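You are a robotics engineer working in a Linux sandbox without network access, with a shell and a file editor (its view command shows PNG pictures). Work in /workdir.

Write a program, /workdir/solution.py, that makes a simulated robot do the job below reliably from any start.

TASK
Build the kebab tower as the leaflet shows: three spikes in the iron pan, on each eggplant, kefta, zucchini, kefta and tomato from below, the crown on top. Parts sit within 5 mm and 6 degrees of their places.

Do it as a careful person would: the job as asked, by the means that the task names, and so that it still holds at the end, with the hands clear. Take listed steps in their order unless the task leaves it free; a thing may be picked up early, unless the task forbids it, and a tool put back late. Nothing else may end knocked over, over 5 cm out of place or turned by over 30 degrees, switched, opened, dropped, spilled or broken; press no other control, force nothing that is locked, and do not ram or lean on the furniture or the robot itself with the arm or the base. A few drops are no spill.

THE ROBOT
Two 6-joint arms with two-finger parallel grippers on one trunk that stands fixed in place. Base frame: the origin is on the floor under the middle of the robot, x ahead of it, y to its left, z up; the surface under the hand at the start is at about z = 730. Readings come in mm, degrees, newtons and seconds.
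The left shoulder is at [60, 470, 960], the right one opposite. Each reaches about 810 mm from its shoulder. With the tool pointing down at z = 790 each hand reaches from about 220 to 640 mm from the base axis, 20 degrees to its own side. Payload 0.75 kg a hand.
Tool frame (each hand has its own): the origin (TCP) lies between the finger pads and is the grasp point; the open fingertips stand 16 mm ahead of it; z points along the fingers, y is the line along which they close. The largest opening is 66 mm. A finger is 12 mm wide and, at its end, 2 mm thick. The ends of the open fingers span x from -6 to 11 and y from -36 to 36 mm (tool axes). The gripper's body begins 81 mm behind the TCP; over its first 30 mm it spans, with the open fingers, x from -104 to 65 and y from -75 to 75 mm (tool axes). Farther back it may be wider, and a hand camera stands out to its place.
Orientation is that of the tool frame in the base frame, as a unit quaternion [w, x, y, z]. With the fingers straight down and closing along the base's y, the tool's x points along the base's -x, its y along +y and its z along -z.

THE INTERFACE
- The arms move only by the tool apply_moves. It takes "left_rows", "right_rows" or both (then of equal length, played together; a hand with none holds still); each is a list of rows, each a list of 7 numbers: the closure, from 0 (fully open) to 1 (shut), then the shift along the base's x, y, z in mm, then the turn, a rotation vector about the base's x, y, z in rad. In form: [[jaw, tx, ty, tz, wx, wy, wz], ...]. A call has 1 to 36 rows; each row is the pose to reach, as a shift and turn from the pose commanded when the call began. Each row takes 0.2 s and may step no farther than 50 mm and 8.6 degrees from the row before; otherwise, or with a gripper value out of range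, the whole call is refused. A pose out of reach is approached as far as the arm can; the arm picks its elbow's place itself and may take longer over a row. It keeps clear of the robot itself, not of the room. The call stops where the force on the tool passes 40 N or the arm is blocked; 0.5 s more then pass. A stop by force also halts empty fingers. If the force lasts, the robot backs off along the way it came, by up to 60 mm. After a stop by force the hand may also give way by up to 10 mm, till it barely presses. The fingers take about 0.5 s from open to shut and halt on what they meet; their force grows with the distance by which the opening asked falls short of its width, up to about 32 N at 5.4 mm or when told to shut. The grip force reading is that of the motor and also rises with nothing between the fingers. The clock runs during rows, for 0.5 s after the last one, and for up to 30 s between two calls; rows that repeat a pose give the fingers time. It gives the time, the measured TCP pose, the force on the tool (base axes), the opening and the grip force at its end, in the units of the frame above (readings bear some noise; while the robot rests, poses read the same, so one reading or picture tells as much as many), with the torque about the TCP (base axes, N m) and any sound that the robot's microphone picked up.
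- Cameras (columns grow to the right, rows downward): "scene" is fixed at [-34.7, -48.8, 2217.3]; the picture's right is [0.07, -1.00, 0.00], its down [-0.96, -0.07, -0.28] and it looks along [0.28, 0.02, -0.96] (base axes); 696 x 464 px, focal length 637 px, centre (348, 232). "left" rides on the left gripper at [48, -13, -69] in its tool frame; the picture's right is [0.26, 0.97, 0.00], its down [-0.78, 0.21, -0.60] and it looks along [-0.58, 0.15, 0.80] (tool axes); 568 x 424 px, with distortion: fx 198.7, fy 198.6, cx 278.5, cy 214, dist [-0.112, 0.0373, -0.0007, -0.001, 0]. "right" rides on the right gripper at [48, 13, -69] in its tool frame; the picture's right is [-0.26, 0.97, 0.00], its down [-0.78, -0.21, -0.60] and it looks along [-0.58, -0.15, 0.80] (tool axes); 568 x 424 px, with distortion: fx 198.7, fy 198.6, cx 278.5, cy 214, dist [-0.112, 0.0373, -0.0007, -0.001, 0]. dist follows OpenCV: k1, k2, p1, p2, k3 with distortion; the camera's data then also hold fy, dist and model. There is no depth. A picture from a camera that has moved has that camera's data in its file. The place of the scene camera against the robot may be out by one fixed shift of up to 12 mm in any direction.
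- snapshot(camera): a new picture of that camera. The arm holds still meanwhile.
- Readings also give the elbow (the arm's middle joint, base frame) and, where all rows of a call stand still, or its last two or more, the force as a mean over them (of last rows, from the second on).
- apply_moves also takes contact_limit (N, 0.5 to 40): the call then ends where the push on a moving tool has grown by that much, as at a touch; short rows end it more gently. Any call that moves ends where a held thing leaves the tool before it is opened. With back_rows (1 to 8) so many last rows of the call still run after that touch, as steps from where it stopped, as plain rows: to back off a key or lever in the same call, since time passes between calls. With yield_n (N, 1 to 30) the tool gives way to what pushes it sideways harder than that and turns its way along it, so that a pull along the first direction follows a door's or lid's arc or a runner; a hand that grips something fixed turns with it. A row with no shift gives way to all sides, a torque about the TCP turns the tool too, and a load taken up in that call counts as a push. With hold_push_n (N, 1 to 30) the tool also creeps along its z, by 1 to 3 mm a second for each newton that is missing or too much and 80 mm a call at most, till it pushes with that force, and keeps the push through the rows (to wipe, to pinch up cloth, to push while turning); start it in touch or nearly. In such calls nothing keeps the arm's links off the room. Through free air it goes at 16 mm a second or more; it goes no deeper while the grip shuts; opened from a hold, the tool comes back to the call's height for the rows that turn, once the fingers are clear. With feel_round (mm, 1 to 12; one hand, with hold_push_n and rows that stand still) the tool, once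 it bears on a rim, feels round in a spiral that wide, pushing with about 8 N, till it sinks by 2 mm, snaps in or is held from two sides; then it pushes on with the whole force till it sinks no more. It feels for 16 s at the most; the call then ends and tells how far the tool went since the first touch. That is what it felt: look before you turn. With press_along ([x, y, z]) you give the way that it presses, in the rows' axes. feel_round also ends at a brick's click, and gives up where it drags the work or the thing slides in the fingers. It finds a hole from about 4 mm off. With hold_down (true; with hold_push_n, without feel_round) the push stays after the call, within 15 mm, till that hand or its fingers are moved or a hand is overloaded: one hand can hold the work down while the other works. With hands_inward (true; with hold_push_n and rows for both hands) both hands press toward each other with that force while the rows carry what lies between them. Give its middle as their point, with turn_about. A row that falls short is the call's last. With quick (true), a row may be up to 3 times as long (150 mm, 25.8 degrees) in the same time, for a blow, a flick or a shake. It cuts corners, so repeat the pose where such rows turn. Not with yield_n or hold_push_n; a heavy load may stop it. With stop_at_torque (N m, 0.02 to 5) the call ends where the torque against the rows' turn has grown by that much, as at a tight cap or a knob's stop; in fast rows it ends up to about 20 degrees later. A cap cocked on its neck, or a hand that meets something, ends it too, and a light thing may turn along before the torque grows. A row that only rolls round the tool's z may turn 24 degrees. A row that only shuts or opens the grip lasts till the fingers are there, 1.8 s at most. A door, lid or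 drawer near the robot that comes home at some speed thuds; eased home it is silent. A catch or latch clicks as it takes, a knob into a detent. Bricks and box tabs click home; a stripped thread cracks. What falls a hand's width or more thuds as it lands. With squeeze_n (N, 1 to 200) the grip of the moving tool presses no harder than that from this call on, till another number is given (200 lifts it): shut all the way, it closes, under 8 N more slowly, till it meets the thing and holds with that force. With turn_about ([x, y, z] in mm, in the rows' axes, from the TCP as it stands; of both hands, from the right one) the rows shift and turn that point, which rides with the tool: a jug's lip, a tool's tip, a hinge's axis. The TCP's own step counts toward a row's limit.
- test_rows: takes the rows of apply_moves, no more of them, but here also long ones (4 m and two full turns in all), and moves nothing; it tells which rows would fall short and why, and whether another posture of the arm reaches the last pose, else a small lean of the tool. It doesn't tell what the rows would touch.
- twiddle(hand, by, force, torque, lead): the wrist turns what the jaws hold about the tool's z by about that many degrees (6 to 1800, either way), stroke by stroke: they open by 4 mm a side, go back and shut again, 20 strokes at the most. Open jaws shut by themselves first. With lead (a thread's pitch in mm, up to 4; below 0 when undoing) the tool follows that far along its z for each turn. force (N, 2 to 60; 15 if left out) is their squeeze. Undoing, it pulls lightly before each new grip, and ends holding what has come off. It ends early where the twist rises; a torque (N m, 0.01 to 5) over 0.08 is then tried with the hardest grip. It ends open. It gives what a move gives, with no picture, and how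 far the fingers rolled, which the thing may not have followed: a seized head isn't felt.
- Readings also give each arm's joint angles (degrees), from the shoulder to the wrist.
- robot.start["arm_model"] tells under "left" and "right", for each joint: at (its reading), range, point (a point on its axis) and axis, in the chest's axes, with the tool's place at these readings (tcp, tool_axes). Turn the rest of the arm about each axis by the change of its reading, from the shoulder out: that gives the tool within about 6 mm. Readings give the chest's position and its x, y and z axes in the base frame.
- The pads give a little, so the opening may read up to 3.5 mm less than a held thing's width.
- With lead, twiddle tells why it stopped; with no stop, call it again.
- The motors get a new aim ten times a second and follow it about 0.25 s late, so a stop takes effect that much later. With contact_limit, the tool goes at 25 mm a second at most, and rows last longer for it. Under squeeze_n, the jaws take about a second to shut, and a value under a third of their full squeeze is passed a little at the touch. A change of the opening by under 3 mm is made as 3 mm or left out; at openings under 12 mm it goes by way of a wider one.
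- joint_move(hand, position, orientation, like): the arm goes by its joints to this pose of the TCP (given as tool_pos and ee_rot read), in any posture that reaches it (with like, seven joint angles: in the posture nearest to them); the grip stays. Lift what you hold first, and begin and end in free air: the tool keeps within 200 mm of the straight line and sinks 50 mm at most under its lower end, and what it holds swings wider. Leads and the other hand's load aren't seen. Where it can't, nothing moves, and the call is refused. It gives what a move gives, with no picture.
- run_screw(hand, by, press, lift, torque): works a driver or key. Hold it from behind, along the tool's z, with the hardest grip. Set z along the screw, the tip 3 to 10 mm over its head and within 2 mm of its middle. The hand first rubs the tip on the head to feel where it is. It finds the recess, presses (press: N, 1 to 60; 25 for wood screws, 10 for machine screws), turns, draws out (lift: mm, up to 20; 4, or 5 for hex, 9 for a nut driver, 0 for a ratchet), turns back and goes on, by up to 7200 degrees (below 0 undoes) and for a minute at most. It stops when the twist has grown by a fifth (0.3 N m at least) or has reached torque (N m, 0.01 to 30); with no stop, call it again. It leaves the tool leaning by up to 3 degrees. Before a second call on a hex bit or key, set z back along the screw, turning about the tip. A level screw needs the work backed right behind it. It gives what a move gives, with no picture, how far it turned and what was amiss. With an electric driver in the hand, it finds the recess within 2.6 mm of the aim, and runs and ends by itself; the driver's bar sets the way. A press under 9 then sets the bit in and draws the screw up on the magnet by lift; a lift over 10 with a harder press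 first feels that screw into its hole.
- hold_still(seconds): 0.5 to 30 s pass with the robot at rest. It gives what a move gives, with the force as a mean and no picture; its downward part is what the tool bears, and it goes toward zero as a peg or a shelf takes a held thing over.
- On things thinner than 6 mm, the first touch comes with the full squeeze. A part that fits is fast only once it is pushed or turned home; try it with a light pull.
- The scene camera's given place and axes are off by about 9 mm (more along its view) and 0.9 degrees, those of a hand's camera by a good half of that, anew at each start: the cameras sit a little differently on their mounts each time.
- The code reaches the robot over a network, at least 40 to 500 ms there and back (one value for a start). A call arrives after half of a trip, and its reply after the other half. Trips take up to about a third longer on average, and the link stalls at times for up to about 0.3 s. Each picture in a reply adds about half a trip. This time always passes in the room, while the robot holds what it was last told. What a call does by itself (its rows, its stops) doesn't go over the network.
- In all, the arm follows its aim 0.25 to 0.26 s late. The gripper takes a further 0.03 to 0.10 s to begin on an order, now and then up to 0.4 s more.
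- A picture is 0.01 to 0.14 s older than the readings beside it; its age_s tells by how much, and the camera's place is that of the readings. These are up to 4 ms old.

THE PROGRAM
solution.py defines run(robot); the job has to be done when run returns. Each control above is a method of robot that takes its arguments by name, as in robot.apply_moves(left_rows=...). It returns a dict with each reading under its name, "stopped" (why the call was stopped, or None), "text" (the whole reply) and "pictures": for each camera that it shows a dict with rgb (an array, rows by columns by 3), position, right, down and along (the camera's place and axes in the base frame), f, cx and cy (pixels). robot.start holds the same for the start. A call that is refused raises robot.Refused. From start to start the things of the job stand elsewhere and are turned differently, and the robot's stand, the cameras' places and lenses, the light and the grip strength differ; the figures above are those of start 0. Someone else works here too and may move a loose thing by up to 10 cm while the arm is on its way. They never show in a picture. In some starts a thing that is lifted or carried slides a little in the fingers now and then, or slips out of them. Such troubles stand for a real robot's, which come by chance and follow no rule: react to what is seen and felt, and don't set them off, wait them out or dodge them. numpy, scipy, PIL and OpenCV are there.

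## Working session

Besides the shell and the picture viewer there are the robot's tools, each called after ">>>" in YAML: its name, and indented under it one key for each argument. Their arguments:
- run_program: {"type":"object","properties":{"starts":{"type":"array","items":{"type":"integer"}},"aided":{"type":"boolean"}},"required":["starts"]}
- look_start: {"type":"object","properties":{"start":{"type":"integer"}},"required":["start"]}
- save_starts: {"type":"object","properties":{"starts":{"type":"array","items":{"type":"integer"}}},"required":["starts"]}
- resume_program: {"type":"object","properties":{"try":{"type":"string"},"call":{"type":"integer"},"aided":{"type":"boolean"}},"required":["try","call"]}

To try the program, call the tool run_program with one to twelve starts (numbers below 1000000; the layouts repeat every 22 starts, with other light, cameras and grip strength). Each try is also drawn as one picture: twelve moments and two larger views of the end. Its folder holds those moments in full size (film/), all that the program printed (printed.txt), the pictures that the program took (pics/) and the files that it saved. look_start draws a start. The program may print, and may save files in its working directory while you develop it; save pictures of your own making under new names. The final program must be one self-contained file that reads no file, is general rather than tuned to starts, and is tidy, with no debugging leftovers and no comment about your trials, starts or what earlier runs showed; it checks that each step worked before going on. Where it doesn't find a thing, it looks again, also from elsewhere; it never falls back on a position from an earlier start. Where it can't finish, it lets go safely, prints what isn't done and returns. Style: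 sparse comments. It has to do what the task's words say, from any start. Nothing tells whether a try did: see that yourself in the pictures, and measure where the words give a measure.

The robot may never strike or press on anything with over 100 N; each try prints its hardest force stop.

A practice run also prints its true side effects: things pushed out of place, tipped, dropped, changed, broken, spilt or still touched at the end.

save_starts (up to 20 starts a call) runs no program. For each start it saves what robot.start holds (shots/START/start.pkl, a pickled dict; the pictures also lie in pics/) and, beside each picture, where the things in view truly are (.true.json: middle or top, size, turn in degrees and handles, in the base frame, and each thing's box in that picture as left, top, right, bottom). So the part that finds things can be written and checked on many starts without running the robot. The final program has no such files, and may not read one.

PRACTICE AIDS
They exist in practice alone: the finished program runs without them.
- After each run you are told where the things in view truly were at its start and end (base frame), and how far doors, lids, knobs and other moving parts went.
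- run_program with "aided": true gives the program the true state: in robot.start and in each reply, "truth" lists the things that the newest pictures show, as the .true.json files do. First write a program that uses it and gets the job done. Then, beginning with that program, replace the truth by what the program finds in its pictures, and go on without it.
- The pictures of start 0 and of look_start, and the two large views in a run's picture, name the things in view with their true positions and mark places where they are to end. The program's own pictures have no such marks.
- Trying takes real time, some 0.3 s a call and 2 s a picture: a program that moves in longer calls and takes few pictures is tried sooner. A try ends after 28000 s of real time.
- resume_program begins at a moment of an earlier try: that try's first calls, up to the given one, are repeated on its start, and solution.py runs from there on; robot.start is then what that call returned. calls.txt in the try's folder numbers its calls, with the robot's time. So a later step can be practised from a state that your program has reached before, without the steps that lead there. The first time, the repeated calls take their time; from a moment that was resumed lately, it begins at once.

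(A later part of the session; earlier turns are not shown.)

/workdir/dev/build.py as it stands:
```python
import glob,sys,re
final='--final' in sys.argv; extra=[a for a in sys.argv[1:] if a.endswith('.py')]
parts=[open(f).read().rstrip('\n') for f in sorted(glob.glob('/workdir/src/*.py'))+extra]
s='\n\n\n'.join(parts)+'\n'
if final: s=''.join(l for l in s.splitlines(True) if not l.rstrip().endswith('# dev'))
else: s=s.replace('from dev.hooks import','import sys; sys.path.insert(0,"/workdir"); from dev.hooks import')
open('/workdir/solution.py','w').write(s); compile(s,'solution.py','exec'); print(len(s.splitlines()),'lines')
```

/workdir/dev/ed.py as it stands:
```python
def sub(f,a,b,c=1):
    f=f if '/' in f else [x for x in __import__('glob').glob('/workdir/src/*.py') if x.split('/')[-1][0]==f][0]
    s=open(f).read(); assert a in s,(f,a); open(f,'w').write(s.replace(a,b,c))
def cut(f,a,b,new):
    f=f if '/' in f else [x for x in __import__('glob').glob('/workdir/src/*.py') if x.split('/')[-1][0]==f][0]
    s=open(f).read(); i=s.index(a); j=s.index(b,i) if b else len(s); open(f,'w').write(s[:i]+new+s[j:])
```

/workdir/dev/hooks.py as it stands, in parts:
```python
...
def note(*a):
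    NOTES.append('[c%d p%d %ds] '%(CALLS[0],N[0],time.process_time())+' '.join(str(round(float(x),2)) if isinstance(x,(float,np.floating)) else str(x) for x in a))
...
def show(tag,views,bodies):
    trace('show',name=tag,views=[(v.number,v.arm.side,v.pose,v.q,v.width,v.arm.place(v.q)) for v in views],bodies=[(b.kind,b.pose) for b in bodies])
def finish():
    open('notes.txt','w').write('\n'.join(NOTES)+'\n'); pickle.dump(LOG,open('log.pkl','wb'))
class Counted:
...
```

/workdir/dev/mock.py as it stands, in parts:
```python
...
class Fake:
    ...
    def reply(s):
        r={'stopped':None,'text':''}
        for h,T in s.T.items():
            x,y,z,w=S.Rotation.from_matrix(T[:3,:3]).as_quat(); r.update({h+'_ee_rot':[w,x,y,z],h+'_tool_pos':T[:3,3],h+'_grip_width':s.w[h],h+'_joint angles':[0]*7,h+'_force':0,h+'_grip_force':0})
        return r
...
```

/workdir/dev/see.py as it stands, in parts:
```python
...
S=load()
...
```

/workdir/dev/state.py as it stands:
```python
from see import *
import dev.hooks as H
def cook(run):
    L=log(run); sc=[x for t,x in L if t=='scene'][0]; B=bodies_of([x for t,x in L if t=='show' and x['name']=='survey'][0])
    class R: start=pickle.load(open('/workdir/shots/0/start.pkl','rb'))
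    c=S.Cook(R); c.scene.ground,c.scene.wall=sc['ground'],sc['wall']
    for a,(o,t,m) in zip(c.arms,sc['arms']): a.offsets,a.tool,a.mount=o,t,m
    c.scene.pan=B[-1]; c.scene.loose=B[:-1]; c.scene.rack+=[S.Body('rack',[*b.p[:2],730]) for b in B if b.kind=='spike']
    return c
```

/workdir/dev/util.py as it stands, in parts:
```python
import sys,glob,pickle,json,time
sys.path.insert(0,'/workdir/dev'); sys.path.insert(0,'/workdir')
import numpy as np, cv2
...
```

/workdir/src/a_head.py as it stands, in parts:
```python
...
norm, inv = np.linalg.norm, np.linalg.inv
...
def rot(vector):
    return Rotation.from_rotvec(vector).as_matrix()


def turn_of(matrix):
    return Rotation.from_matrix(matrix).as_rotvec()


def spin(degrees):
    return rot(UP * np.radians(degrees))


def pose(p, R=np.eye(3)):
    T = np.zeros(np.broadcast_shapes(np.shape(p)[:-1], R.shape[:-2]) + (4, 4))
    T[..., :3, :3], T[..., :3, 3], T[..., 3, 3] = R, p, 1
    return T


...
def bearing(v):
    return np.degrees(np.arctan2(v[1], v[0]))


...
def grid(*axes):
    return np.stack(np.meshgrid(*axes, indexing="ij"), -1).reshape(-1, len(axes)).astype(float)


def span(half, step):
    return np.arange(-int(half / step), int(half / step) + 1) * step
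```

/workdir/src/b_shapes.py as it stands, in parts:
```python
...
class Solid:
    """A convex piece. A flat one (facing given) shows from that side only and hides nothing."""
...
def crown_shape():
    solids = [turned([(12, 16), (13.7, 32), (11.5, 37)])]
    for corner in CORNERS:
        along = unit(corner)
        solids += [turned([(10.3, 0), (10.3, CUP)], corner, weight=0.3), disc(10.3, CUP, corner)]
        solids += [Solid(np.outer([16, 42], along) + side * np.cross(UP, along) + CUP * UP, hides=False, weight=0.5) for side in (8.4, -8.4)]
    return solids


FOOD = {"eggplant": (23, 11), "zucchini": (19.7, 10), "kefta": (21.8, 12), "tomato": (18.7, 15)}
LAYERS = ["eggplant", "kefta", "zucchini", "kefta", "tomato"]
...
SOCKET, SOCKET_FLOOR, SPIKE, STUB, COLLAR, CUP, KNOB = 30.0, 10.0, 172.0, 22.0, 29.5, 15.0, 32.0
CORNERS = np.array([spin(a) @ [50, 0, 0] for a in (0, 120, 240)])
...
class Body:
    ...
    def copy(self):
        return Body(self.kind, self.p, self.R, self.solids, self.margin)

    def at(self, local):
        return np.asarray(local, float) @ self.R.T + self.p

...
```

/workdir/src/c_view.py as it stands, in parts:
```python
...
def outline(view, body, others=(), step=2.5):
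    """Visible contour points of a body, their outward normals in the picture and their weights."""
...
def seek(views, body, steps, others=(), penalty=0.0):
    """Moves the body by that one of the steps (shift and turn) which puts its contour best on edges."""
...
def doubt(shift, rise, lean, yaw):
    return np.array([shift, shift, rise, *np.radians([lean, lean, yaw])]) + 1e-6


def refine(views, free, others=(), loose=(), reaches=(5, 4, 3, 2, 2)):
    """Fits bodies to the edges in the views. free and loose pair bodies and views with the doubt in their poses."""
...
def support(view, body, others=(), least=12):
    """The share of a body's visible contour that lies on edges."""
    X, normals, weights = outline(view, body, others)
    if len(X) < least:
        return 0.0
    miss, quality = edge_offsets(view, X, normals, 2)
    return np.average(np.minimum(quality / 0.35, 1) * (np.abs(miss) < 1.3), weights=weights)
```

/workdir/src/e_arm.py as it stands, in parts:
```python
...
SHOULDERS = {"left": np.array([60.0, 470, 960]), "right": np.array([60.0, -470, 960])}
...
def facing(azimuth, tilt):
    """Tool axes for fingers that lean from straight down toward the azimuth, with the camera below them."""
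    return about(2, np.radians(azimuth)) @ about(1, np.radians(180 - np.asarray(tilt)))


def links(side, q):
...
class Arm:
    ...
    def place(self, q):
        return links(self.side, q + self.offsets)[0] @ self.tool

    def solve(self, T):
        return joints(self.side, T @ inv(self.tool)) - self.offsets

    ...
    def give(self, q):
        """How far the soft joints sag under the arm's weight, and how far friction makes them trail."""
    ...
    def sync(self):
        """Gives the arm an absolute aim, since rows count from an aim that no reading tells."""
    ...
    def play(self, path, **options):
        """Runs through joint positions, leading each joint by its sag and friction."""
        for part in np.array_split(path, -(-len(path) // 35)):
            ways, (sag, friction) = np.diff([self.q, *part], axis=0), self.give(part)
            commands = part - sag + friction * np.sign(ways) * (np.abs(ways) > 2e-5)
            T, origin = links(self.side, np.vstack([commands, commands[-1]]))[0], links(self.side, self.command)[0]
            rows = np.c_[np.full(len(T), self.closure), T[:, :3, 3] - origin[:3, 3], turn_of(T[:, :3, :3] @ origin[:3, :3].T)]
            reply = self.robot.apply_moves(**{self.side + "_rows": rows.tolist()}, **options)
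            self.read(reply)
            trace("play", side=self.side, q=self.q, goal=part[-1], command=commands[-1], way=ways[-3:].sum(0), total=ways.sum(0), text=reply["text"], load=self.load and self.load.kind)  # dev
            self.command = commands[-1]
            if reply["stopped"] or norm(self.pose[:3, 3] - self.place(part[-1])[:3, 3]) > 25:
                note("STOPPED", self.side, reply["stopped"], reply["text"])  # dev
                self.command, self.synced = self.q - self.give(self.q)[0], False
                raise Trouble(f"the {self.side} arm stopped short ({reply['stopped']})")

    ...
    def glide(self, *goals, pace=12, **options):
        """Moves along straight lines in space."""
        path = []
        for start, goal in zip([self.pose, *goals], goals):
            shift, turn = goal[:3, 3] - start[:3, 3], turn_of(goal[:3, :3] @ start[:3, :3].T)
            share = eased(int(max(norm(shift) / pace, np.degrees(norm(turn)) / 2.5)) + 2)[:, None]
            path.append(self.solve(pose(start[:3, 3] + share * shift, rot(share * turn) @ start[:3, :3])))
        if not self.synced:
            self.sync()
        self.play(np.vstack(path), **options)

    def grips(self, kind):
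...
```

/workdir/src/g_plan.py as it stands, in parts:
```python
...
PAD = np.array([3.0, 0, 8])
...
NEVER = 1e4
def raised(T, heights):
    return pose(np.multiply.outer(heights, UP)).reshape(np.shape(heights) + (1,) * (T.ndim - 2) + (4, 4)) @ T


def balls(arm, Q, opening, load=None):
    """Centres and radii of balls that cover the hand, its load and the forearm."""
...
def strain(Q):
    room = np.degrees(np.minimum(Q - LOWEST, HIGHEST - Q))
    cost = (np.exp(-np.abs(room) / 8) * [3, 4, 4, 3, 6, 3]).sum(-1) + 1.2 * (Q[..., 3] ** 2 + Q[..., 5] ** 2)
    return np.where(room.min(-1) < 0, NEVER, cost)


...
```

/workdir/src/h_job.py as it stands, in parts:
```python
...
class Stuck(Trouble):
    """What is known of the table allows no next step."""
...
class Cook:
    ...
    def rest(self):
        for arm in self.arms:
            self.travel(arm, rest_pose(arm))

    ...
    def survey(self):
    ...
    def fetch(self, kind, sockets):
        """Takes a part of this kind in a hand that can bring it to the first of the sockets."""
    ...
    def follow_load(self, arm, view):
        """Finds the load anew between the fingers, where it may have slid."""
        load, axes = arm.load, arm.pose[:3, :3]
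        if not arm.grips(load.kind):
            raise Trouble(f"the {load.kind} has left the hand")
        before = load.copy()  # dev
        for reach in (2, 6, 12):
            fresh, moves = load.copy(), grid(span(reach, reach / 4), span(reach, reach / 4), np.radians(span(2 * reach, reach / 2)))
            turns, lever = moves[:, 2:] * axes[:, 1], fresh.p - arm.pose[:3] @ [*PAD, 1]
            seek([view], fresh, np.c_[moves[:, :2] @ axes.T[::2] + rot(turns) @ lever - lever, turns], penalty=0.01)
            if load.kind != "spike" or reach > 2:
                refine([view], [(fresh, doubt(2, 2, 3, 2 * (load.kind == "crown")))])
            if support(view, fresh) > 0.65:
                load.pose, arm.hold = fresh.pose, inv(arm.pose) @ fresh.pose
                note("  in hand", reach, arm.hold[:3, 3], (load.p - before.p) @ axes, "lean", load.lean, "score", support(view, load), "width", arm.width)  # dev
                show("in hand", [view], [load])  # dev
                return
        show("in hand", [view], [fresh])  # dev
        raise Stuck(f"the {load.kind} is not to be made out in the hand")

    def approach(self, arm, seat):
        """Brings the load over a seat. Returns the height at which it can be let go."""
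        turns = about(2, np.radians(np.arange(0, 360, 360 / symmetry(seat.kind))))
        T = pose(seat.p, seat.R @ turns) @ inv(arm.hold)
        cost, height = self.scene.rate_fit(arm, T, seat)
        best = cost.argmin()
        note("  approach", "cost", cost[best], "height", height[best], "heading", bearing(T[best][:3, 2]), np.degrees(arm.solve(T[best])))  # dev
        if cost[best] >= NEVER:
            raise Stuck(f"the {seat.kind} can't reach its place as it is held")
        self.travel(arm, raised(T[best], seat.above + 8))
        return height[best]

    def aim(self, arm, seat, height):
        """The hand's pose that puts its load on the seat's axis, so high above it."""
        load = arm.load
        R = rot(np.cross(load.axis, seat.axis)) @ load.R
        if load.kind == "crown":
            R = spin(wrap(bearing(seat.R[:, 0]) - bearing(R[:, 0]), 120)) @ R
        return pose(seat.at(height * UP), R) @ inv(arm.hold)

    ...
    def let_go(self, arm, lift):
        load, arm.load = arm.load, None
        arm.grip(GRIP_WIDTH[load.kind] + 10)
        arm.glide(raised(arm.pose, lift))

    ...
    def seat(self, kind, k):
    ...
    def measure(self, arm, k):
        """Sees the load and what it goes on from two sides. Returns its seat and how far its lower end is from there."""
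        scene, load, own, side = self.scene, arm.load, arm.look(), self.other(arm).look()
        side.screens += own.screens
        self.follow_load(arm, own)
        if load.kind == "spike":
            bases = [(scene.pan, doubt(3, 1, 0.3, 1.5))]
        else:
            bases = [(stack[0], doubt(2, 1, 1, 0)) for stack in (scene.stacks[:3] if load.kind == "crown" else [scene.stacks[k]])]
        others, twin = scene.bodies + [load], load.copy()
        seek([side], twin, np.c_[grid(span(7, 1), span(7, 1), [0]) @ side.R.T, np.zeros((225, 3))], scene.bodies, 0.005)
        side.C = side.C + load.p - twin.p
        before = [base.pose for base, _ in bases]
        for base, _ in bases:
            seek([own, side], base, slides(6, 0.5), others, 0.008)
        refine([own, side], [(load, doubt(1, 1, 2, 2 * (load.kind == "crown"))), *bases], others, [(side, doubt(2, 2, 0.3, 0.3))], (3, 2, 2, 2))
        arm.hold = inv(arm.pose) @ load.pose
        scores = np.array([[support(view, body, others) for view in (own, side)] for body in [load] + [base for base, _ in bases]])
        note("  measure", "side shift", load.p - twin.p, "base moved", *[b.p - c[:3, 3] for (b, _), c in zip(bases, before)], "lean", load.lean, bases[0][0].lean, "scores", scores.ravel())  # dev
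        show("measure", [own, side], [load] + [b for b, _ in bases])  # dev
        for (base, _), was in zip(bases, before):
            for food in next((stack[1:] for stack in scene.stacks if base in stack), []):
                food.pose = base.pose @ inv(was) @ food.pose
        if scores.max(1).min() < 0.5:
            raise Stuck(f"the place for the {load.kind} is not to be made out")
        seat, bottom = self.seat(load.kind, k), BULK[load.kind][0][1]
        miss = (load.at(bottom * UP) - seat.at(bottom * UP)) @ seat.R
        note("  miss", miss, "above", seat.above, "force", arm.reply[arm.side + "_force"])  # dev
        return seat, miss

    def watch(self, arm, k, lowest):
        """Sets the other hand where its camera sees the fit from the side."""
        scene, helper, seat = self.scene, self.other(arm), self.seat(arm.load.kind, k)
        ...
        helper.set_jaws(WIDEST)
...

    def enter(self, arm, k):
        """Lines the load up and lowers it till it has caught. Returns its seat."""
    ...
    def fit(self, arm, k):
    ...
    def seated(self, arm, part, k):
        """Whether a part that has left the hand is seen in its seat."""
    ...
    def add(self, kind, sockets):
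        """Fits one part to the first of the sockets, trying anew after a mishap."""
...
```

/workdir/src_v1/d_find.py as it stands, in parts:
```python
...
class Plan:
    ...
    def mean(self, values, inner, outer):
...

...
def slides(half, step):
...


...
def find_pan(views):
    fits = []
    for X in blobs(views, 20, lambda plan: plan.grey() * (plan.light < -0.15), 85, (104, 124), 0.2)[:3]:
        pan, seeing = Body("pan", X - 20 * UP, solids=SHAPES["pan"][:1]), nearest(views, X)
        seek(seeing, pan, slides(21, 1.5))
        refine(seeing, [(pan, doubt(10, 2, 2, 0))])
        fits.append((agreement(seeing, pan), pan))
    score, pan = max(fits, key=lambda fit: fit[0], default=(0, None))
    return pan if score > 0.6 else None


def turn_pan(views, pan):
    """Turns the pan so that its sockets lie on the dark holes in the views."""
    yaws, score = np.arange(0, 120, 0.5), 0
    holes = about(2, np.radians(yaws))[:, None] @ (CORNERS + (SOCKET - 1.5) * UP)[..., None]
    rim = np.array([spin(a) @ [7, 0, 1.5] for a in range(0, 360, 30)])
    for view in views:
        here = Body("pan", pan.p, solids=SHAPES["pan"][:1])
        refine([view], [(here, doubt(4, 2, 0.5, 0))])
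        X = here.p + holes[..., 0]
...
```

View /workdir/v/a.png

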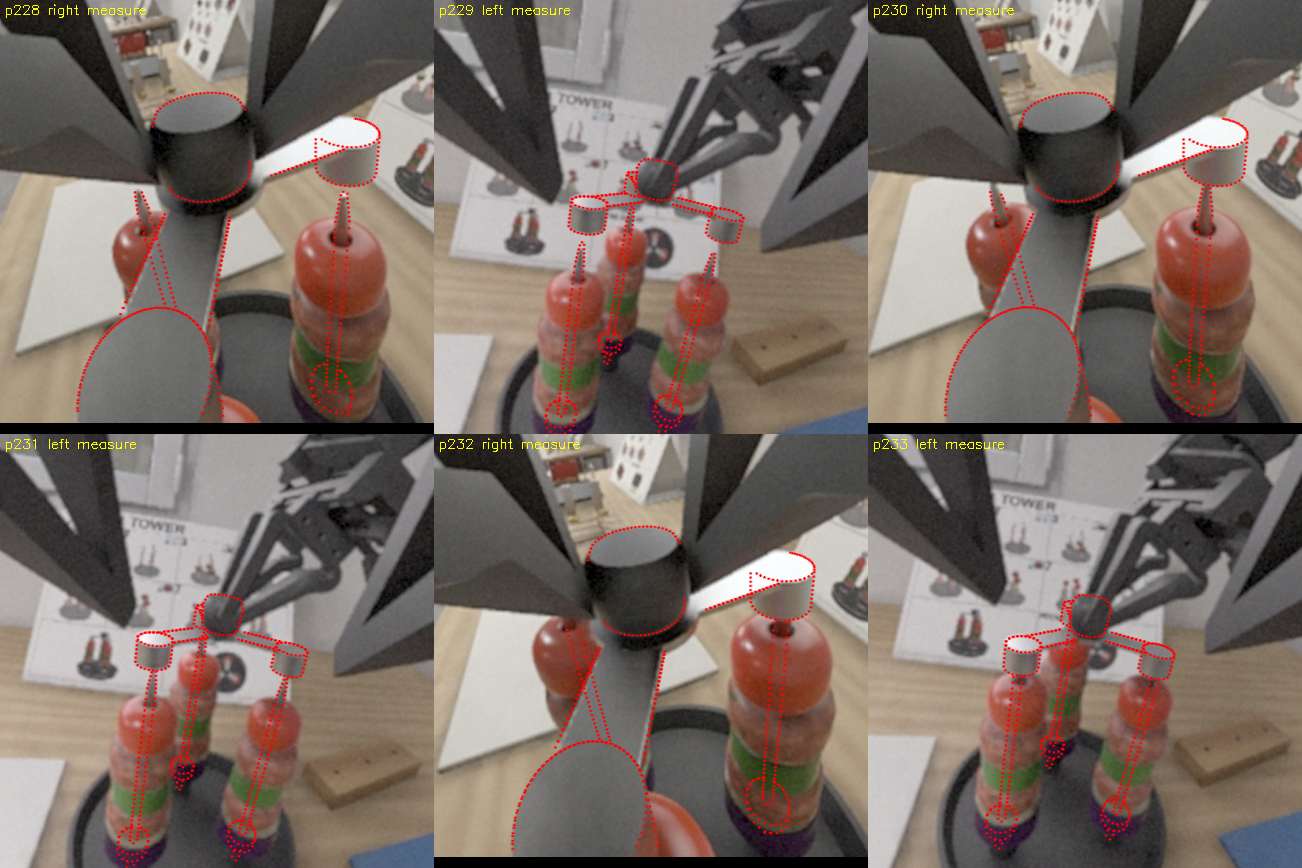

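```bash
cd /workdir && python3 - <<'E'
import sys; sys.path.insert(0,'/workdir/dev')
from ed import *
sub('b','''    return solids


FOOD''','''        solids.append(Solid(grid([10, 47], [-8.4, 8.4], [CUP - 4, CUP + 1]) @ spin(bearing(corner)).T, weight=0))
    return solids


FOOD''')
sub('e','''            if reply["stopped"] or norm(self.pose[:3, 3] - self.place(part[-1])[:3, 3]) > 25:
                note("STOPPED", self.side, reply["stopped"], reply["text"])  # dev
                self.command, self.synced = self.q - self.give(self.q)[0], False
''','''            off = norm(self.pose[:3, 3] - self.place(part[-1])[:3, 3])
            if reply["stopped"] or off > 25 or "out of reach" in reply["text"]:
                note("STOPPED", self.side, reply["stopped"], off, [l for l in reply["text"].splitlines() if not l.startswith(("time", "left_", "right_", "chest"))])  # dev
                self.command, self.synced = self.q - self.give(self.q)[0], False
            if reply["stopped"] or off > 25:
''')
sub('e','''        path = []
        for start, goal in zip([self.pose, *goals], goals):''','''        if not self.synced:
            self.sync()
        path = []
        for start, goal in zip([self.pose, *goals], goals):''')
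sub('e','''        if not self.synced:
            self.sync()
        self.play(np.vstack(path), **options)''','''        self.play(np.vstack(path), **options)''')
cut('h','        before = load.copy()  # dev\n        for reach in (2, 6, 12):','    def approach(','''        fits = []
        for reach in (2, 6, 12):
            fresh, moves = load.copy(), grid(span(reach, reach / 4), span(reach, reach / 4), np.radians(span(2 * reach, reach / 2)))
            turns, lever = moves[:, 2:] * axes[:, 1], fresh.p - arm.pose[:3] @ [*PAD, 1]
            seek([view], fresh, np.c_[moves[:, :2] @ axes.T[::2] + rot(turns) @ lever - lever, turns], penalty=0.01)
            if load.kind != "spike" or reach > 2:
                refine([view], [(fresh, doubt(2, 2, 3, 2 * (load.kind == "crown")))])
            fits.append((support(view, fresh) - reach / 100, fresh))
            if fits[-1][0] > 0.72:
                break
        score, fresh = max(fits, key=lambda fit: fit[0])
        note("  in hand", len(fits), (inv(arm.pose) @ fresh.pose)[:3, 3], (fresh.p - load.p) @ axes, "lean", fresh.lean, "score", score, "width", arm.width)  # dev
        show("in hand", [view], [fresh])  # dev
        if score < 0.42:
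            raise Stuck(f"the {load.kind} is not to be made out in the hand")
        load.pose, arm.hold = fresh.pose, inv(arm.pose) @ fresh.pose

''')
sub('h','''        if scores.max(1).min() < 0.5:''','''        if 0 < scores[1:].max() < 0.45 or scores[0, 1] < 0.4:''')
sub('h','''        for base, _ in bases:
            seek([own, side], base, slides(6, 0.5), others, 0.008)''','''        for base, _ in bases:
            if sum(len(outline(view, base, others)[0]) for view in (own, side)) > 12:
                seek([own, side], base, slides(6, 0.5), others, 0.008)''')
E
cat > dev/x3.py <<'E'
def run(robot):
    from dev.hooks import Counted; import pickle; robot = Counted(robot)
    c = Cook(robot)
    try:
        if abs(robot.start["left_tool_pos"][0] - 359.4) < 1:
            c.rest(); out = []
            for arm, ys in ((c.arms[1], (-450, -270, -100, 60)), (c.arms[0], (-150, 300))):
                O = links(arm.side, arm.command)[0]
                for y in ys:
                    for x in (250, 265, 280, 300):
                        for az, tilt in [(0, 0), (90, 0), (-90, 0)] + [(a, t) for a in range(0, 360, 45) for t in (25, 45)]:
                            T = raised(pose(np.array([x, y, 0.]), facing(az, tilt)), np.arange(830, 729, -4.))
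                            if strain(arm.solve(T)).max() >= NEVER: continue
                            rows = np.c_[np.full(len(T), 0.12), T[:, :3, 3] - O[:3, 3], turn_of(T[:, :3, :3] @ O[:3, :3].T)]
                            try: r = robot.test_rows(**{arm.side + "_rows": rows.tolist()}); t = r["text"]
                            except robot.Refused as e: t = "REFUSED " + str(e)
                            out.append((arm.side, x, y, az, tilt, t))
            pickle.dump(out, open("probe.pkl", "wb")); print(len(out), out[3], list(r))
        else:
            c.survey()
            order = list(np.argsort(-norm(c.scene.pan.at(CORNERS) - SHOULDERS["right"], axis=1)))
            for d in range(3): c.add("spike", order[d:])
            arm = c.fetch("crown", [3]); seat = c.seat("crown", 3); c.approach(arm, seat); c.watch(arm, 3, 0); c.enter(arm, 3)
            for h in (-3, -7):
                arm.glide(c.aim(arm, c.seat("crown", 3), h), pace=3); note("asked", h); c.measure(arm, 3)
            load = arm.load; c.let_go(arm, 40); c.seated(arm, load, 3); c.rest()
    finally: finish()
E
python3 dev/build.py dev/x3.py
```

```text
1456 lines
```

>>> run_program:
  starts: [0,7,6]

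```text
start 0: the program ran to its end; ended at 31 s after 248 calls; force stops 0; side effects: none; picture: runs/013_start0/film.png
truly, at the start (base frame, mm): iron drip pan middle [496.0, 5.0, 745.0], turned -81.0 degrees; steel spike middle [571.0, -156.0, 820.0], turned -81.0 degrees; steel spike middle [579.0, -211.0, 820.0], turned -81.0 degrees; steel spike middle [588.0, -265.0, 820.0], turned -81.0 degrees; eggplant round middle [303.0, 396.0, 746.0], turned 58.0 degrees; eggplant round middle [320.0, 110.0, 741.0], turned -89.0 degrees; eggplant round middle [365.0, 247.0, 749.0], turned 28.0 degrees; kefta patty middle [293.0, -132.0, 746.0], turned 128.0 degrees; kefta patty middle [352.0, -449.0, 742.0], turned 75.0 degrees; kefta patty middle [333.0, -47.0, 742.0], turned -134.0 degrees; zucchini round middle [479.0, 328.0, 748.0], turned -91.0 degrees; zucchini round middle [635.0, 355.0, 740.0], turned -5.0 degrees; zucchini round middle [278.0, 25.0, 740.0], turned 161.0 degrees; kefta patty middle [269.0, -271.0, 742.0], turned 27.0 degrees; kefta patty middle [473.0, -423.0, 742.0], turned -164.0 degrees; kefta patty middle [342.0, -338.0, 750.0], turned -169.0 degrees
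truly, at the end (base frame, mm): iron drip pan middle [496.0, 5.0, 745.0], turned -81.0 degrees; steel spike middle [571.0, -156.0, 820.0], turned -81.0 degrees; steel spike middle [579.0, -211.0, 820.0], turned -81.0 degrees; steel spike middle [588.0, -265.0, 820.0], turned -81.0 degrees; eggplant round middle [303.0, 396.0, 746.0], turned 58.0 degrees; eggplant round middle [320.0, 110.0, 741.0], turned -89.0 degrees; eggplant round middle [365.0, 247.0, 749.0], turned 28.0 degrees; kefta patty middle [293.0, -132.0, 746.0], turned 128.0 degrees; kefta patty middle [352.0, -449.0, 742.0], turned 75.0 degrees; kefta patty middle [333.0, -47.0, 742.0], turned -134.0 degrees; zucchini round middle [479.0, 328.0, 748.0], turned -91.0 degrees; zucchini round middle [635.0, 355.0, 740.0], turned -5.0 degrees; zucchini round middle [278.0, 25.0, 740.0], turned 161.0 degrees; kefta patty middle [269.0, -271.0, 742.0], turned 27.0 degrees; kefta patty middle [473.0, -423.0, 742.0], turned -164.0 degrees; kefta patty middle [342.0, -338.0, 750.0], turned -169.0 degrees
244 ('right', 265, -450, 90, 0, 'every row is in reach') ['stopped', 'text', 'every row is in reach', 'pictures']

start 7: the program ran to its end; ended at 296 s after 134 calls; force stops 0; side effects: none; picture: runs/013_start7/film.png
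truly, at the start (base frame, mm): iron drip pan middle [521.0, -24.0, 745.0], turned -89.0 degrees; steel spike middle [569.0, -202.0, 820.0], turned -76.0 degrees; steel spike middle [582.0, -255.0, 820.0], turned -76.0 degrees; steel spike middle [595.0, -308.0, 820.0], turned -76.0 degrees; eggplant round middle [619.0, 255.0, 747.0], turned -122.0 degrees; eggplant round middle [395.0, 251.0, 749.0], turned 105.0 degrees; eggplant round middle [347.0, -93.0, 741.0], turned 38.0 degrees; kefta patty middle [350.0, -188.0, 750.0], turned 53.0 degrees; kefta patty middle [483.0, -197.0, 750.0], turned 114.0 degrees; kefta patty middle [520.0, -494.0, 742.0], turned 110.0 degrees; zucchini round middle [371.0, 40.0, 740.0], turned 129.0 degrees; zucchini round middle [365.0, 351.0, 744.0], turned -126.0 degrees; zucchini round middle [458.0, 115.0, 748.0], turned 93.0 degrees; kefta patty middle [501.0, -397.0, 750.0], turned 133.0 degrees; kefta patty middle [352.0, -368.0, 750.0], turned 18.0 degrees; kefta patty middle [679.0, -180.0, 742.0], turned -22.0 degrees
truly, at the end (base frame, mm): iron drip pan middle [521.0, -24.0, 745.0], turned -89.0 degrees; steel spike middle [496.0, -67.0, 826.0], turned -63.0 degrees; steel spike middle [495.0, 20.0, 826.0], turned -65.0 degrees; steel spike middle [571.0, -23.0, 826.0], turned -63.0 degrees; eggplant round middle [619.0, 255.0, 747.0], turned -122.0 degrees; eggplant round middle [395.0, 251.0, 749.0], turned 105.0 degrees; eggplant round middle [347.0, -93.0, 741.0], turned 38.0 degrees; kefta patty middle [350.0, -188.0, 750.0], turned 53.0 degrees; kefta patty middle [483.0, -197.0, 750.0], turned 114.0 degrees; kefta patty middle [520.0, -494.0, 742.0], turned 110.0 degrees; zucchini round middle [371.0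, 40.0, 740.0], turned 129.0 degrees; zucchini round middle [365.0, 351.0, 744.0], turned -126.0 degrees; zucchini round middle [458.0, 115.0, 748.0], turned 93.0 degrees; kefta patty middle [501.0, -397.0, 750.0], turned 133.0 degrees; kefta patty middle [352.0, -368.0, 750.0], turned 18.0 degrees; kefta patty middle [679.0, -180.0, 742.0], turned -22.0 degrees

start 6: the program ran to its end; ended at 280 s after 144 calls; force stops 0; side effects: none; picture: runs/013_start6/film.png
truly, at the start (base frame, mm): iron drip pan middle [480.0, -90.0, 745.0], turned -90.0 degrees; steel spike middle [538.0, -266.0, 820.0], turned -89.0 degrees; steel spike middle [539.0, -321.0, 820.0], turned -89.0 degrees; steel spike middle [540.0, -376.0, 820.0], turned -89.0 degrees; eggplant round middle [308.0, 292.0, 746.0], turned 147.0 degrees; eggplant round middle [484.0, 81.0, 749.0], turned -72.0 degrees; eggplant round middle [304.0, 56.0, 749.0], turned -1.0 degrees; kefta patty middle [369.0, -419.0, 750.0], turned 71.0 degrees; kefta patty middle [542.0, -560.0, 742.0], turned -70.0 degrees; kefta patty middle [287.0, -465.0, 745.0], turned -169.0 degrees; zucchini round middle [416.0, 226.0, 748.0], turned -178.0 degrees; zucchini round middle [643.0, 328.0, 740.0], turned -38.0 degrees; zucchini round middle [628.0, -84.0, 740.0], turned 23.0 degrees; kefta patty middle [612.0, -267.0, 742.0], turned 0.0 degrees; kefta patty middle [305.0, -183.0, 742.0], turned -40.0 degrees; kefta patty middle [530.0, -469.0, 742.0], turned 156.0 degrees
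truly, at the end (base frame, mm): iron drip pan middle [480.0, -90.0, 745.0], turned -90.0 degrees; steel spike middle [455.0, -47.0, 826.0], turned -58.0 degrees; steel spike middle [530.0, -90.0, 826.0], turned -46.0 degrees; steel spike middle [455.0, -133.0, 826.0], turned -59.0 degrees; eggplant round middle [308.0, 292.0, 746.0], turned 147.0 degrees; eggplant round middle [484.0, 81.0, 749.0], turned -72.0 degrees; eggplant round middle [304.0, 56.0, 749.0], turned -1.0 degrees; kefta patty middle [369.0, -419.0, 750.0], turned 71.0 degrees; kefta patty middle [542.0, -560.0, 742.0], turned -70.0 degrees; kefta patty middle [287.0, -465.0, 745.0], turned -169.0 degrees; zucchini round middle [416.0, 226.0, 748.0], turned -178.0 degrees; zucchini round middle [643.0, 328.0, 740.0], turned -38.0 degrees; zucchini round middle [628.0, -84.0, 740.0], turned 23.0 degrees; kefta patty middle [612.0, -267.0, 742.0], turned 0.0 degrees; kefta patty middle [305.0, -183.0, 742.0], turned -40.0 degrees; kefta patty middle [530.0, -469.0, 742.0], turned 156.0 degrees
```

```bash
cd /workdir; for s in 6 7; do grep -A42 "FETCH crown" runs/013_start$s/notes.txt | grep  "miss \[\|PLACED\|asked\|NOT\|TROUBLE" | cut -c1-130 ; done; python3 - <<'E'
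import pickle,re,collections
D=pickle.load(open('/workdir/runs/013_start0/probe.pkl','rb'))
print([d for d in D if 'every' not in d[5]][0])
R=collections.defaultdict(list)
for side,x,y,az,tilt,t in D:
    m=re.search(r'row (\d+): the arm would meet',t)
    z='ok' if 'every' in t else (830-4*(int(m.group(1))-1) if m else '?')
    R[side,y,az,tilt].append(f'{x}:{z}')
for k,v in R.items():
    if any('ok' not in a for a in v): print(k,*v)
print('all ok:',[k[1:] for k,v in R.items() if all('ok' in a for a in v)])
E
```

```text
[c116 p53 36s]   gripped 26.9 of 27.0 miss [ 0.18 -1.07  0.54] 22.7
[c123 p56 38s]   miss [ 1.21 -1.46 23.23] above 17.0 force [0.6, 0.6, 1.5]
[c126 p58 38s]   miss [ 3.24  0.21 15.06] above 17.0 force [1.0, 1.2, 2.0]
[c129 p60 38s]   miss [ 1.94  0.38 14.77] above 17.0 force [8.7, 7.4, -2.2]
[c132 p62 39s]   miss [ 1.85 -1.23  0.99] above 17.0 force [0.9, 1.5, 2.0]
[c133 p62 39s] asked -3
[c135 p64 39s]   miss [ 1.76 -0.3  -1.16] above 17.0 force [1.3, 0.4, 3.8]
[c136 p64 39s] asked -7
[c138 p66 39s]   miss [ 1.39 -0.1  -1.26] above 17.0 force [2.5, 2.7, 8.4]
[c142 p68 39s]   PLACED crown [ 0.4  -1.35 -1.67] 0.39 [0.8  0.77] ['eggplant', 'eggplant']
[c110 p49 35s]   gripped 27.1 of 27.0 miss [-2.69  1.27  0.25] 22.9
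[c116 p52 36s]   miss [-0.37 -1.78 22.11] above 17.0 force [13.7, 9.0, -0.6]
[c119 p54 37s]   miss [-0.53 -0.43 14.3 ] above 17.0 force [13.4, 10.3, -0.2]
[c122 p56 37s]   miss [ 1.1  -0.32 -1.01] above 17.0 force [4.2, 2.4, 3.5]
[c123 p56 37s] asked -3
[c125 p58 37s]   miss [ 1.48 -0.76 -1.4 ] above 17.0 force [3.9, 2.5, 6.9]
[c126 p58 37s] asked -7
[c128 p60 37s]   miss [ 1.03 -1.15 -0.94] above 17.0 force [10.3, 8.0, 2.3]
[c132 p62 38s]   PLACED crown [-0.48  1.   -1.65] 0.4 [0.85 0.76] ['eggplant', 'eggplant']
('right', 250, -450, 270, 25, "right hand would fall short: row 16, 17, 18, 19, 20, 21, 22, 23, 24, 25, 26 (row 16: the arm would meet the robot's body; short by 7.0 mm and 0.0 degrees; no clear posture reaches the last pose from here; it does with the tool turned by [0.0, 14.0, -6.0] degrees about the base axes)")
('right', -450, 270, 25) 250:770 265:ok 280:ok 300:ok
('right', -270, 90, 0) 250:758 265:ok 280:ok 300:ok
('right', -270, -90, 0) 250:758 265:ok 280:ok 300:ok
('right', -270, 0, 25) 250:790 265:786 280:ok 300:ok
('right', -270, 90, 25) 250:770 265:ok 280:ok 300:ok
('right', -270, 270, 25) 250:770 265:ok 280:ok 300:ok
('right', -270, 270, 45) 250:790 265:ok 280:ok 300:ok
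('right', -270, 315, 25) 250:798 265:758 280:ok 300:ok
('right', -270, 315, 45) 250:818 265:794 280:782 300:ok
('right', -100, 90, 0) 250:758 265:ok 280:ok 300:ok
('right', -100, -90, 0) 250:758 265:ok 280:ok 300:ok
('right', -100, 0, 25) 250:790 265:786 280:ok 300:ok
('right', -100, 0, 45) 250:822 265:822 280:818 300:762
('right', -100, 90, 25) 250:770 265:ok 280:ok 300:ok
('right', -100, 90, 45) 250:790 265:ok 280:ok 300:ok
('right', -100, 270, 25) 250:770 265:ok 280:ok 300:ok
('right', -100, 270, 45) 250:790 265:ok 280:ok
('right', -100, 315, 25) 250:798 265:758 280:ok 300:ok
('right', -100, 315, 45) 250:818 265:794 280:782 300:ok
('right', 60, 90, 0) 250:758 265:ok 280:ok 300:ok
('right', 60, -90, 0) 250:758 265:ok 280:ok 300:ok
('right', 60, 0, 25) 250:790 265:786 280:ok 300:ok
('right', 60, 0, 45) 250:822 265:822 280:818 300:758
('right', 60, 45, 25) 250:798 265:762 280:ok 300:ok
('right', 60, 45, 45) 250:822 265:810 280:782 300:ok
('right', 60, 90, 25) 250:770 265:ok 280:ok 300:ok
('right', 60, 90, 45) 250:790 265:ok 280:ok 300:ok
('left', -150, 270, 25) 250:770 265:ok 280:ok
('left', -150, 270, 45) 250:790 265:ok 280:ok 300:ok
('left', -150, 315, 25) 250:802 265:762
('left', -150, 315, 45) 250:822 265:810 280:782 300:ok
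('left', 300, 90, 0) 250:758 265:ok 280:ok 300:ok
('left', 300, -90, 0) 250:758 265:ok 280:ok 300:ok
('left', 300, 45, 25) 250:798 265:758 280:ok 300:ok
('left', 300, 45, 45) 250:818 265:794 280:782 300:ok
('left', 300, 90, 25) 250:770 265:ok 280:ok 300:ok
('left', 300, 90, 45) 250:790 265:ok 280:ok 300:ok
('left', 300, 270, 25) 250:770 265:ok 280:ok 300:ok
('left', 300, 0, 25) 265:786 280:ok 300:ok
all ok: [(-450, 135, 25), (-450, 0, 0), (-450, 90, 0), (-450, -90, 0), (-450, 90, 25), (-450, 225, 25), (-450, 135, 45), (-450, 270, 45), (-270, 0, 0), (-270, 135, 25), (-270, 135, 45), (-270, 180, 25), (-270, 180, 45), (-100, 0, 0), (-100, 135, 25), (-100, 135, 45), (-100, 180, 25), (-100, 180, 45), (60, 0, 0), (60, 135, 25), (60, 135, 45), (300, 0, 0), (300, 180, 25), (300, 180, 45), (300, 225, 25), (300, 225, 45)]
```

```bash
cd /workdir && python3 dev/see.py 013_start7 placed 3 1 120 2.6 2
```

```text
(no output)
```

View /workdir/v/a.png

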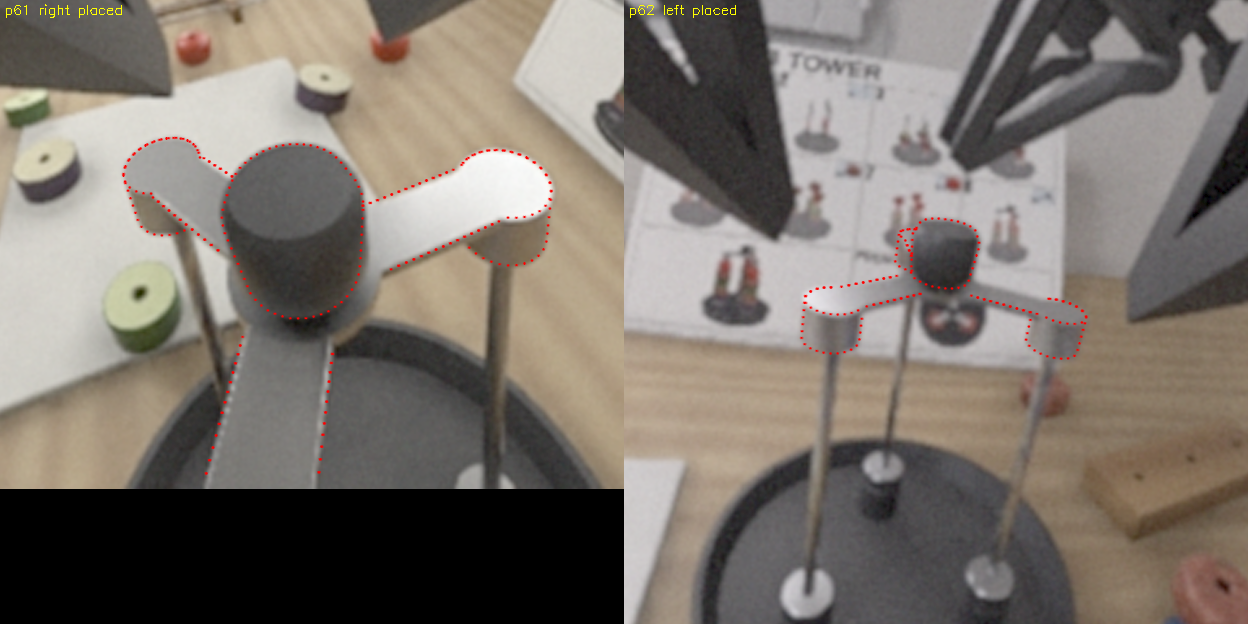

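```bash
cd /workdir && cat > dev/t20.py <<'E'
from state import *
import re
c=cook('012_start0'); D=pickle.load(open('/workdir/runs/013_start0/probe.pkl','rb'))
bad,good=[],[]
for side,x,y,az,tilt,t in D:
    a=c.arms[side=='right']; a.offsets[:]=0; a.tool=np.eye(4)
    m=re.search(r'row (\d+): the arm would meet',t)
    if abs(y)>400: continue
    def B(z): return S.balls(a,a.solve(S.pose(np.array([x,y,z]),S.facing(az,tilt))),58)
    if m: z=830-4*(int(m.group(1))-1); bad.append(B(z+2)[0]); good.append(B(z+12)[0])
    elif 'every' in t: good.append(B(748)[0])
r=B(800)[1]; bad,good=np.array(bad),np.array(good)
for X0 in range(176,216,4):
    row=[]
    for Z0 in range(790,835,5):
        f=lambda X:(np.hypot(np.maximum(X[...,0]-X0,0),np.maximum(X[...,2]-Z0,0))-r).min(-1)
        w=f(bad).max(); row.append(f'{w:5.1f}/{(f(good)<w).sum():3d}')
    print(X0,*row)
print(len(bad),len(good))
E
python3 dev/t20.py
```

```text
176  37.0/ 99  33.0/ 92  30.2/101  26.1/ 94  22.1/ 91  18.3/ 87  15.0/ 52  12.2/ 51   9.5/ 37
180  37.0/112  32.0/107  27.0/ 92  24.0/101  19.7/ 91  15.6/ 85  12.0/ 51   8.8/ 48   6.5/ 36
184  37.0/130  32.0/118  27.0/107  22.0/ 96  17.7/ 90  13.3/ 91   9.2/ 85   6.0/ 50   2.8/ 30
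188  37.0/143  32.0/126  27.0/121  22.0/111  17.0/ 96  12.0/ 88   7.0/ 83   3.8/ 59   0.3/ 43
192  35.1/147  31.1/138  27.0/126  22.0/126  17.0/111  12.0/100   7.0/ 88   2.0/ 83  -1.0/ 59
196  32.9/139  28.7/135  24.7/125  21.1/126  16.5/126  12.0/112   7.0/ 97   2.0/ 88  -3.0/ 72
200  32.8/140  27.8/140  22.8/122  18.3/118  14.8/125  10.4/119   5.7/112   1.4/ 96  -3.0/ 85
204  31.9/154  27.8/143  22.8/140  17.8/131  12.8/126   8.6/126   4.6/108  -0.3/111  -5.0/ 92
208  29.1/151  25.5/140  22.3/143  17.8/136  12.8/131   7.8/127   2.8/119  -0.5/116  -5.5/ 94
212  28.3/157  23.3/147  19.2/140  16.2/143  12.8/136   7.8/127   2.8/127  -2.0/119  -5.5/116
62 219
```

```bash
cd /workdir && sed -i 's/range(176,216,4)/range(168,196,4)/; s/range(790,835,5)/range(825,880,8)/' dev/t20.py && python3 dev/t20.py; python3 - <<'E'
import sys,re,collections; sys.path.insert(0,'/workdir/dev')
import numpy as np; np.set_printoptions(precision=2,suppress=True,linewidth=200)
def nums(s): return [float(x) for x in re.findall(r'-?\d+\.?\d*(?:e-?\d+)?',s)]
P=collections.defaultdict(list); C=collections.defaultdict(list); M=collections.defaultdict(list); G=collections.defaultdict(list)
for s in range(8):
    kind=None
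    for l in open(f'/workdir/runs/012_start{s}/notes.txt'):
        b=l[l.index('] ')+2:].strip()
        if b.startswith('FETCH'): kind=b.split()[1]
        if b.startswith('PLACED'): n=nums(b); P[kind].append(n[:4]+[max(n[4:6]),min(n[4:6])])
        if b.startswith('confirm'): C[b.split()[1]].append(nums(b)[-1])
        if b.startswith('measure'): n=nums(b); M[kind].append(nums(b.split('scores')[1])[:4])
        if b.startswith('gripped'): n=nums(b); G[kind].append([n[0],n[-1]])
        if b.startswith(('NOT ENT','LOST')): print(s,kind,l[:40].strip())
for k in P:
    a=np.array(P[k]); print(k,len(a),'placed mean',a.mean(0),'min',a.min(0),'max',a.max(0))
for k in P: print(k,'confirm',np.percentile(C[k],[0,2,10,50]),'measure p2',np.percentile(M[k],2,axis=0),'grip',np.percentile(G[k],[0,10,50,100],axis=0).T.ravel())
E
```

```text
168  18.3/ 37  17.3/ 63  14.1/ 60  12.6/ 63  12.1/ 66   9.0/ 65   6.6/ 64
172  14.6/ 37  13.3/ 63  10.7/ 63   8.7/ 62   8.1/ 66   7.6/ 65   2.6/ 64
176  12.2/ 51   9.3/ 38   8.5/ 68   4.8/ 62   4.1/ 63   4.1/ 67  -1.2/ 65
180   8.8/ 48   5.7/ 38   4.7/ 67   1.2/ 62   0.1/ 62   0.1/ 67  -2.2/ 65
184   6.0/ 50   1.8/ 36   1.3/ 68  -1.5/ 67  -3.9/ 62  -3.9/ 67  -3.9/ 67
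188   3.8/ 59  -2.0/ 28  -2.7/ 41  -5.4/ 67  -6.8/ 62  -7.9/ 66  -7.9/ 67
192   2.0/ 83  -2.8/ 55  -6.7/ 40  -8.2/ 67  -9.5/ 67 -11.9/ 66 -11.9/ 67
62 219Traceback (most recent call last):
  File "<stdin>", line 8, in <module>
ValueError: substring not found
```

```bash
cd /workdir && cat > dev/stats.py <<'E'
import sys,re,collections,glob
import numpy as np; np.set_printoptions(precision=2,suppress=True,linewidth=200)
def nums(s): return [float(x) for x in re.findall(r'-?\d+\.?\d*(?:e-?\d+)?',s)]
P=collections.defaultdict(list); C=collections.defaultdict(list); M=collections.defaultdict(list); G=collections.defaultdict(list); I=collections.defaultdict(list)
for f in sorted(sum([glob.glob(f'/workdir/runs/{r}_*/notes.txt') for r in sys.argv[1:]],[])):
    kind=None
    for l in open(f):
        if not l.startswith('[c'): continue
        b=l[l.index('] ')+2:].strip()
        if b.startswith('FETCH'): kind=b.split()[1]
        if b.startswith('PLACED'): n=nums(b); P[kind].append(n[:4]+[max(n[4:6]),min(n[4:6])])
        if b.startswith('confirm'): C[b.split()[1]].append(nums(b)[-1])
        if b.startswith('measure'): M[kind].append(nums(b.split('scores')[1])[:4])
        if b.startswith('in hand'): I[kind].append(nums(b.split('score')[1])[0])
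        if b.startswith('gripped'): n=nums(b); G[kind].append([n[0],n[-1]])
        if b.startswith(('NOT ENT','LOST')): print(f.split('/')[-2],kind,l[:40].strip())
for k in P:
    a=np.array(P[k]); print(k,len(a),'placed mean',a.mean(0),'min',a.min(0),'max',a.max(0)[:4])
for k in P: print(k,'confirm',np.percentile(C[k],[0,2,10,50]),'hand',np.percentile(I[k],[0,10,50]),'measure p2',np.percentile(M[k],2,axis=0),'grip',np.percentile(G[k],[0,50,100],axis=0).T.ravel())
E
python3 dev/stats.py 012 | awk '!/start2 kefta/'; grep -h -B6 "not where\|no room" runs/012_start[056]/notes.txt | grep -v "found\|PLACED\|miss\|measure\|in hand" | cut -c1-120
```

```text
012_start0 kefta [c344 p158 62s]   NOT ENTERED
012_start1 eggplant [c173 p78 33s]   NOT ENTERED
012_start4 kefta [c369 p169 55s] LOST kefta [556.01   6.9
012_start6 tomato [c434 p202 68s]   NOT ENTERED
012_start6 tomato [c440 p206 68s]   NOT ENTERED
012_start6 tomato [c471 p221 70s]   NOT ENTERED
012_start7 kefta [c193 p89 34s]   NOT ENTERED
spike 24 placed mean [ 1.01  0.99 -2.82  0.43  0.86  0.73] min [-0.45 -0.15 -5.65  0.07  0.8   0.45] max [ 2.78  2.86 -0.13  1.08]
eggplant 24 placed mean [ 0.49 -0.16  0.47  1.42  0.93  0.83] min [-0.9  -2.69 -4.46  0.4   0.87  0.  ] max [2.28 2.12 2.62 3.91]
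kefta 30 placed mean [ 0.25  0.17 -0.14  0.68  0.93  0.75] min [-1.89 -1.94 -3.7   0.04  0.82  0.1 ] max [1.77 2.81 4.03 1.58]
zucchini 18 placed mean [ 0.27 -0.32 -0.54  0.96  0.96  0.92] min [-1.53 -1.97 -3.    0.35  0.9   0.88] max [1.77 1.21 1.91 1.54]
tomato 6 placed mean [-0.59  0.44 -1.77  1.06  0.96  0.9 ] min [-2.6  -0.63 -4.33  0.32  0.92  0.81] max [0.88 2.41 0.36 1.83]
spike confirm [0.7  0.71 0.77 0.88] hand [0.71 0.78 0.86] measure p2 [0.76 0.58 0.69 0.59] grip [ 4.5  4.9  5.1 20.7 27.  33.4]
eggplant confirm [0.83 0.84 0.88 0.94] hand [0.7  0.82 0.9 ] measure p2 [0.72 0.87 0.57 0.6 ] grip [44.7  45.5  46.2   3.1   4.65  6.4 ]
kefta confirm [0.   0.   0.82 0.92] hand [0.71 0.82 0.89] measure p2 [0.77 0.7  0.66 0.67] grip [26.7  42.   43.    3.    4.75  5.8 ]
zucchini confirm [0.   0.   0.88 0.95] hand [0.81 0.85 0.92] measure p2 [0.81 0.83 0.53 0.64] grip [38.1  38.95 39.4   3.2   4.45  6.3 ]
tomato confirm [0.   0.37 0.93 1.  ] hand [0.86 0.91 0.95] measure p2 [0.9  0.59 0.31 0.  ] grip [36.   36.9  37.4   3.4   4.15  6.5 ]
[c129 p58 28s] FETCH eggplant 1 [304.86 396.75 746.57] costs [35.88 15.07 47.39 13.07]
[c129 p58 28s]   pick left heading 47.89 tilt 15.0 rise 1.85
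[c132 p59 28s]   confirm eggplant [-0.37 -0.84  0.67] lean 13.27 score 0.97
[c132 p59 28s] TROUBLE there is no room for this grip on the eggplant
--
[c384 p172 65s] TROUBLE the kefta was not gripped
[c384 p172 65s] FETCH kefta 1 [ 273.08 -266.58  742.75] costs [15.5  15.41 14.44 14.34]
[c384 p172 65s]   pick right heading -49.62 tilt 30.0 rise 1.11
[c387 p173 66s]   confirm kefta [-11.95  -9.72   0.19] lean 2.11 score 0.4
[c387 p173 66s] TROUBLE the kefta is not where it was
--
[c189 p88 37s] FETCH kefta 0 [ 283.92 -137.16  744.47] costs [27.05 21.35 29.18 29.89 23.95 24.33 17.41  8.45 19.54 20.2
[c189 p88 37s]   pick left heading -92.0 tilt 40.0 rise 0.9
[c191 p89 41s]   confirm kefta [ 0.95 -6.35  0.48] lean 1.07 score 0.54
[c191 p89 42s] TROUBLE the kefta is not where it was
[c191 p89 42s] FETCH kefta 0 [ 285.78 -145.16  743.03] costs [27.05 29.18 29.89 23.95 24.33 23.84 17.41 19.54 20.25 10.7
[c191 p89 42s]   pick left heading -47.59 tilt 40.0 rise 5.44
[c193 p90 42s]   confirm kefta [3.22 2.95 1.31] lean 11.45 score 0.56
[c193 p90 43s] TROUBLE the kefta is not where it was
--
[c249 p115 55s] FETCH kefta 1 [ 284.01 -137.56  745.95] costs [18.16  9.38 19.94 19.43 13.93 14.63 12.05 16.9  16.41  9.
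[c249 p115 55s]   pick left heading -66.16 tilt 30.0 rise 0.0
[c251 p116 58s]   confirm kefta [-0.56  1.05  1.62] lean 14.49 score 0.82
[c251 p116 58s] TROUBLE there is no room for this grip on the kefta
--
[c391 p181 59s] FETCH kefta 2 [ 293.08 -462.89  746.94] costs [22.09]
[c391 p181 59s]   pick right heading 104.5 tilt 20.0 rise 0.53
[c393 p182 60s]   confirm kefta [ 0.09 -0.55  0.71] lean 13.07 score 0.91
[c393 p182 60s] TROUBLE there is no room for this grip on the kefta
```

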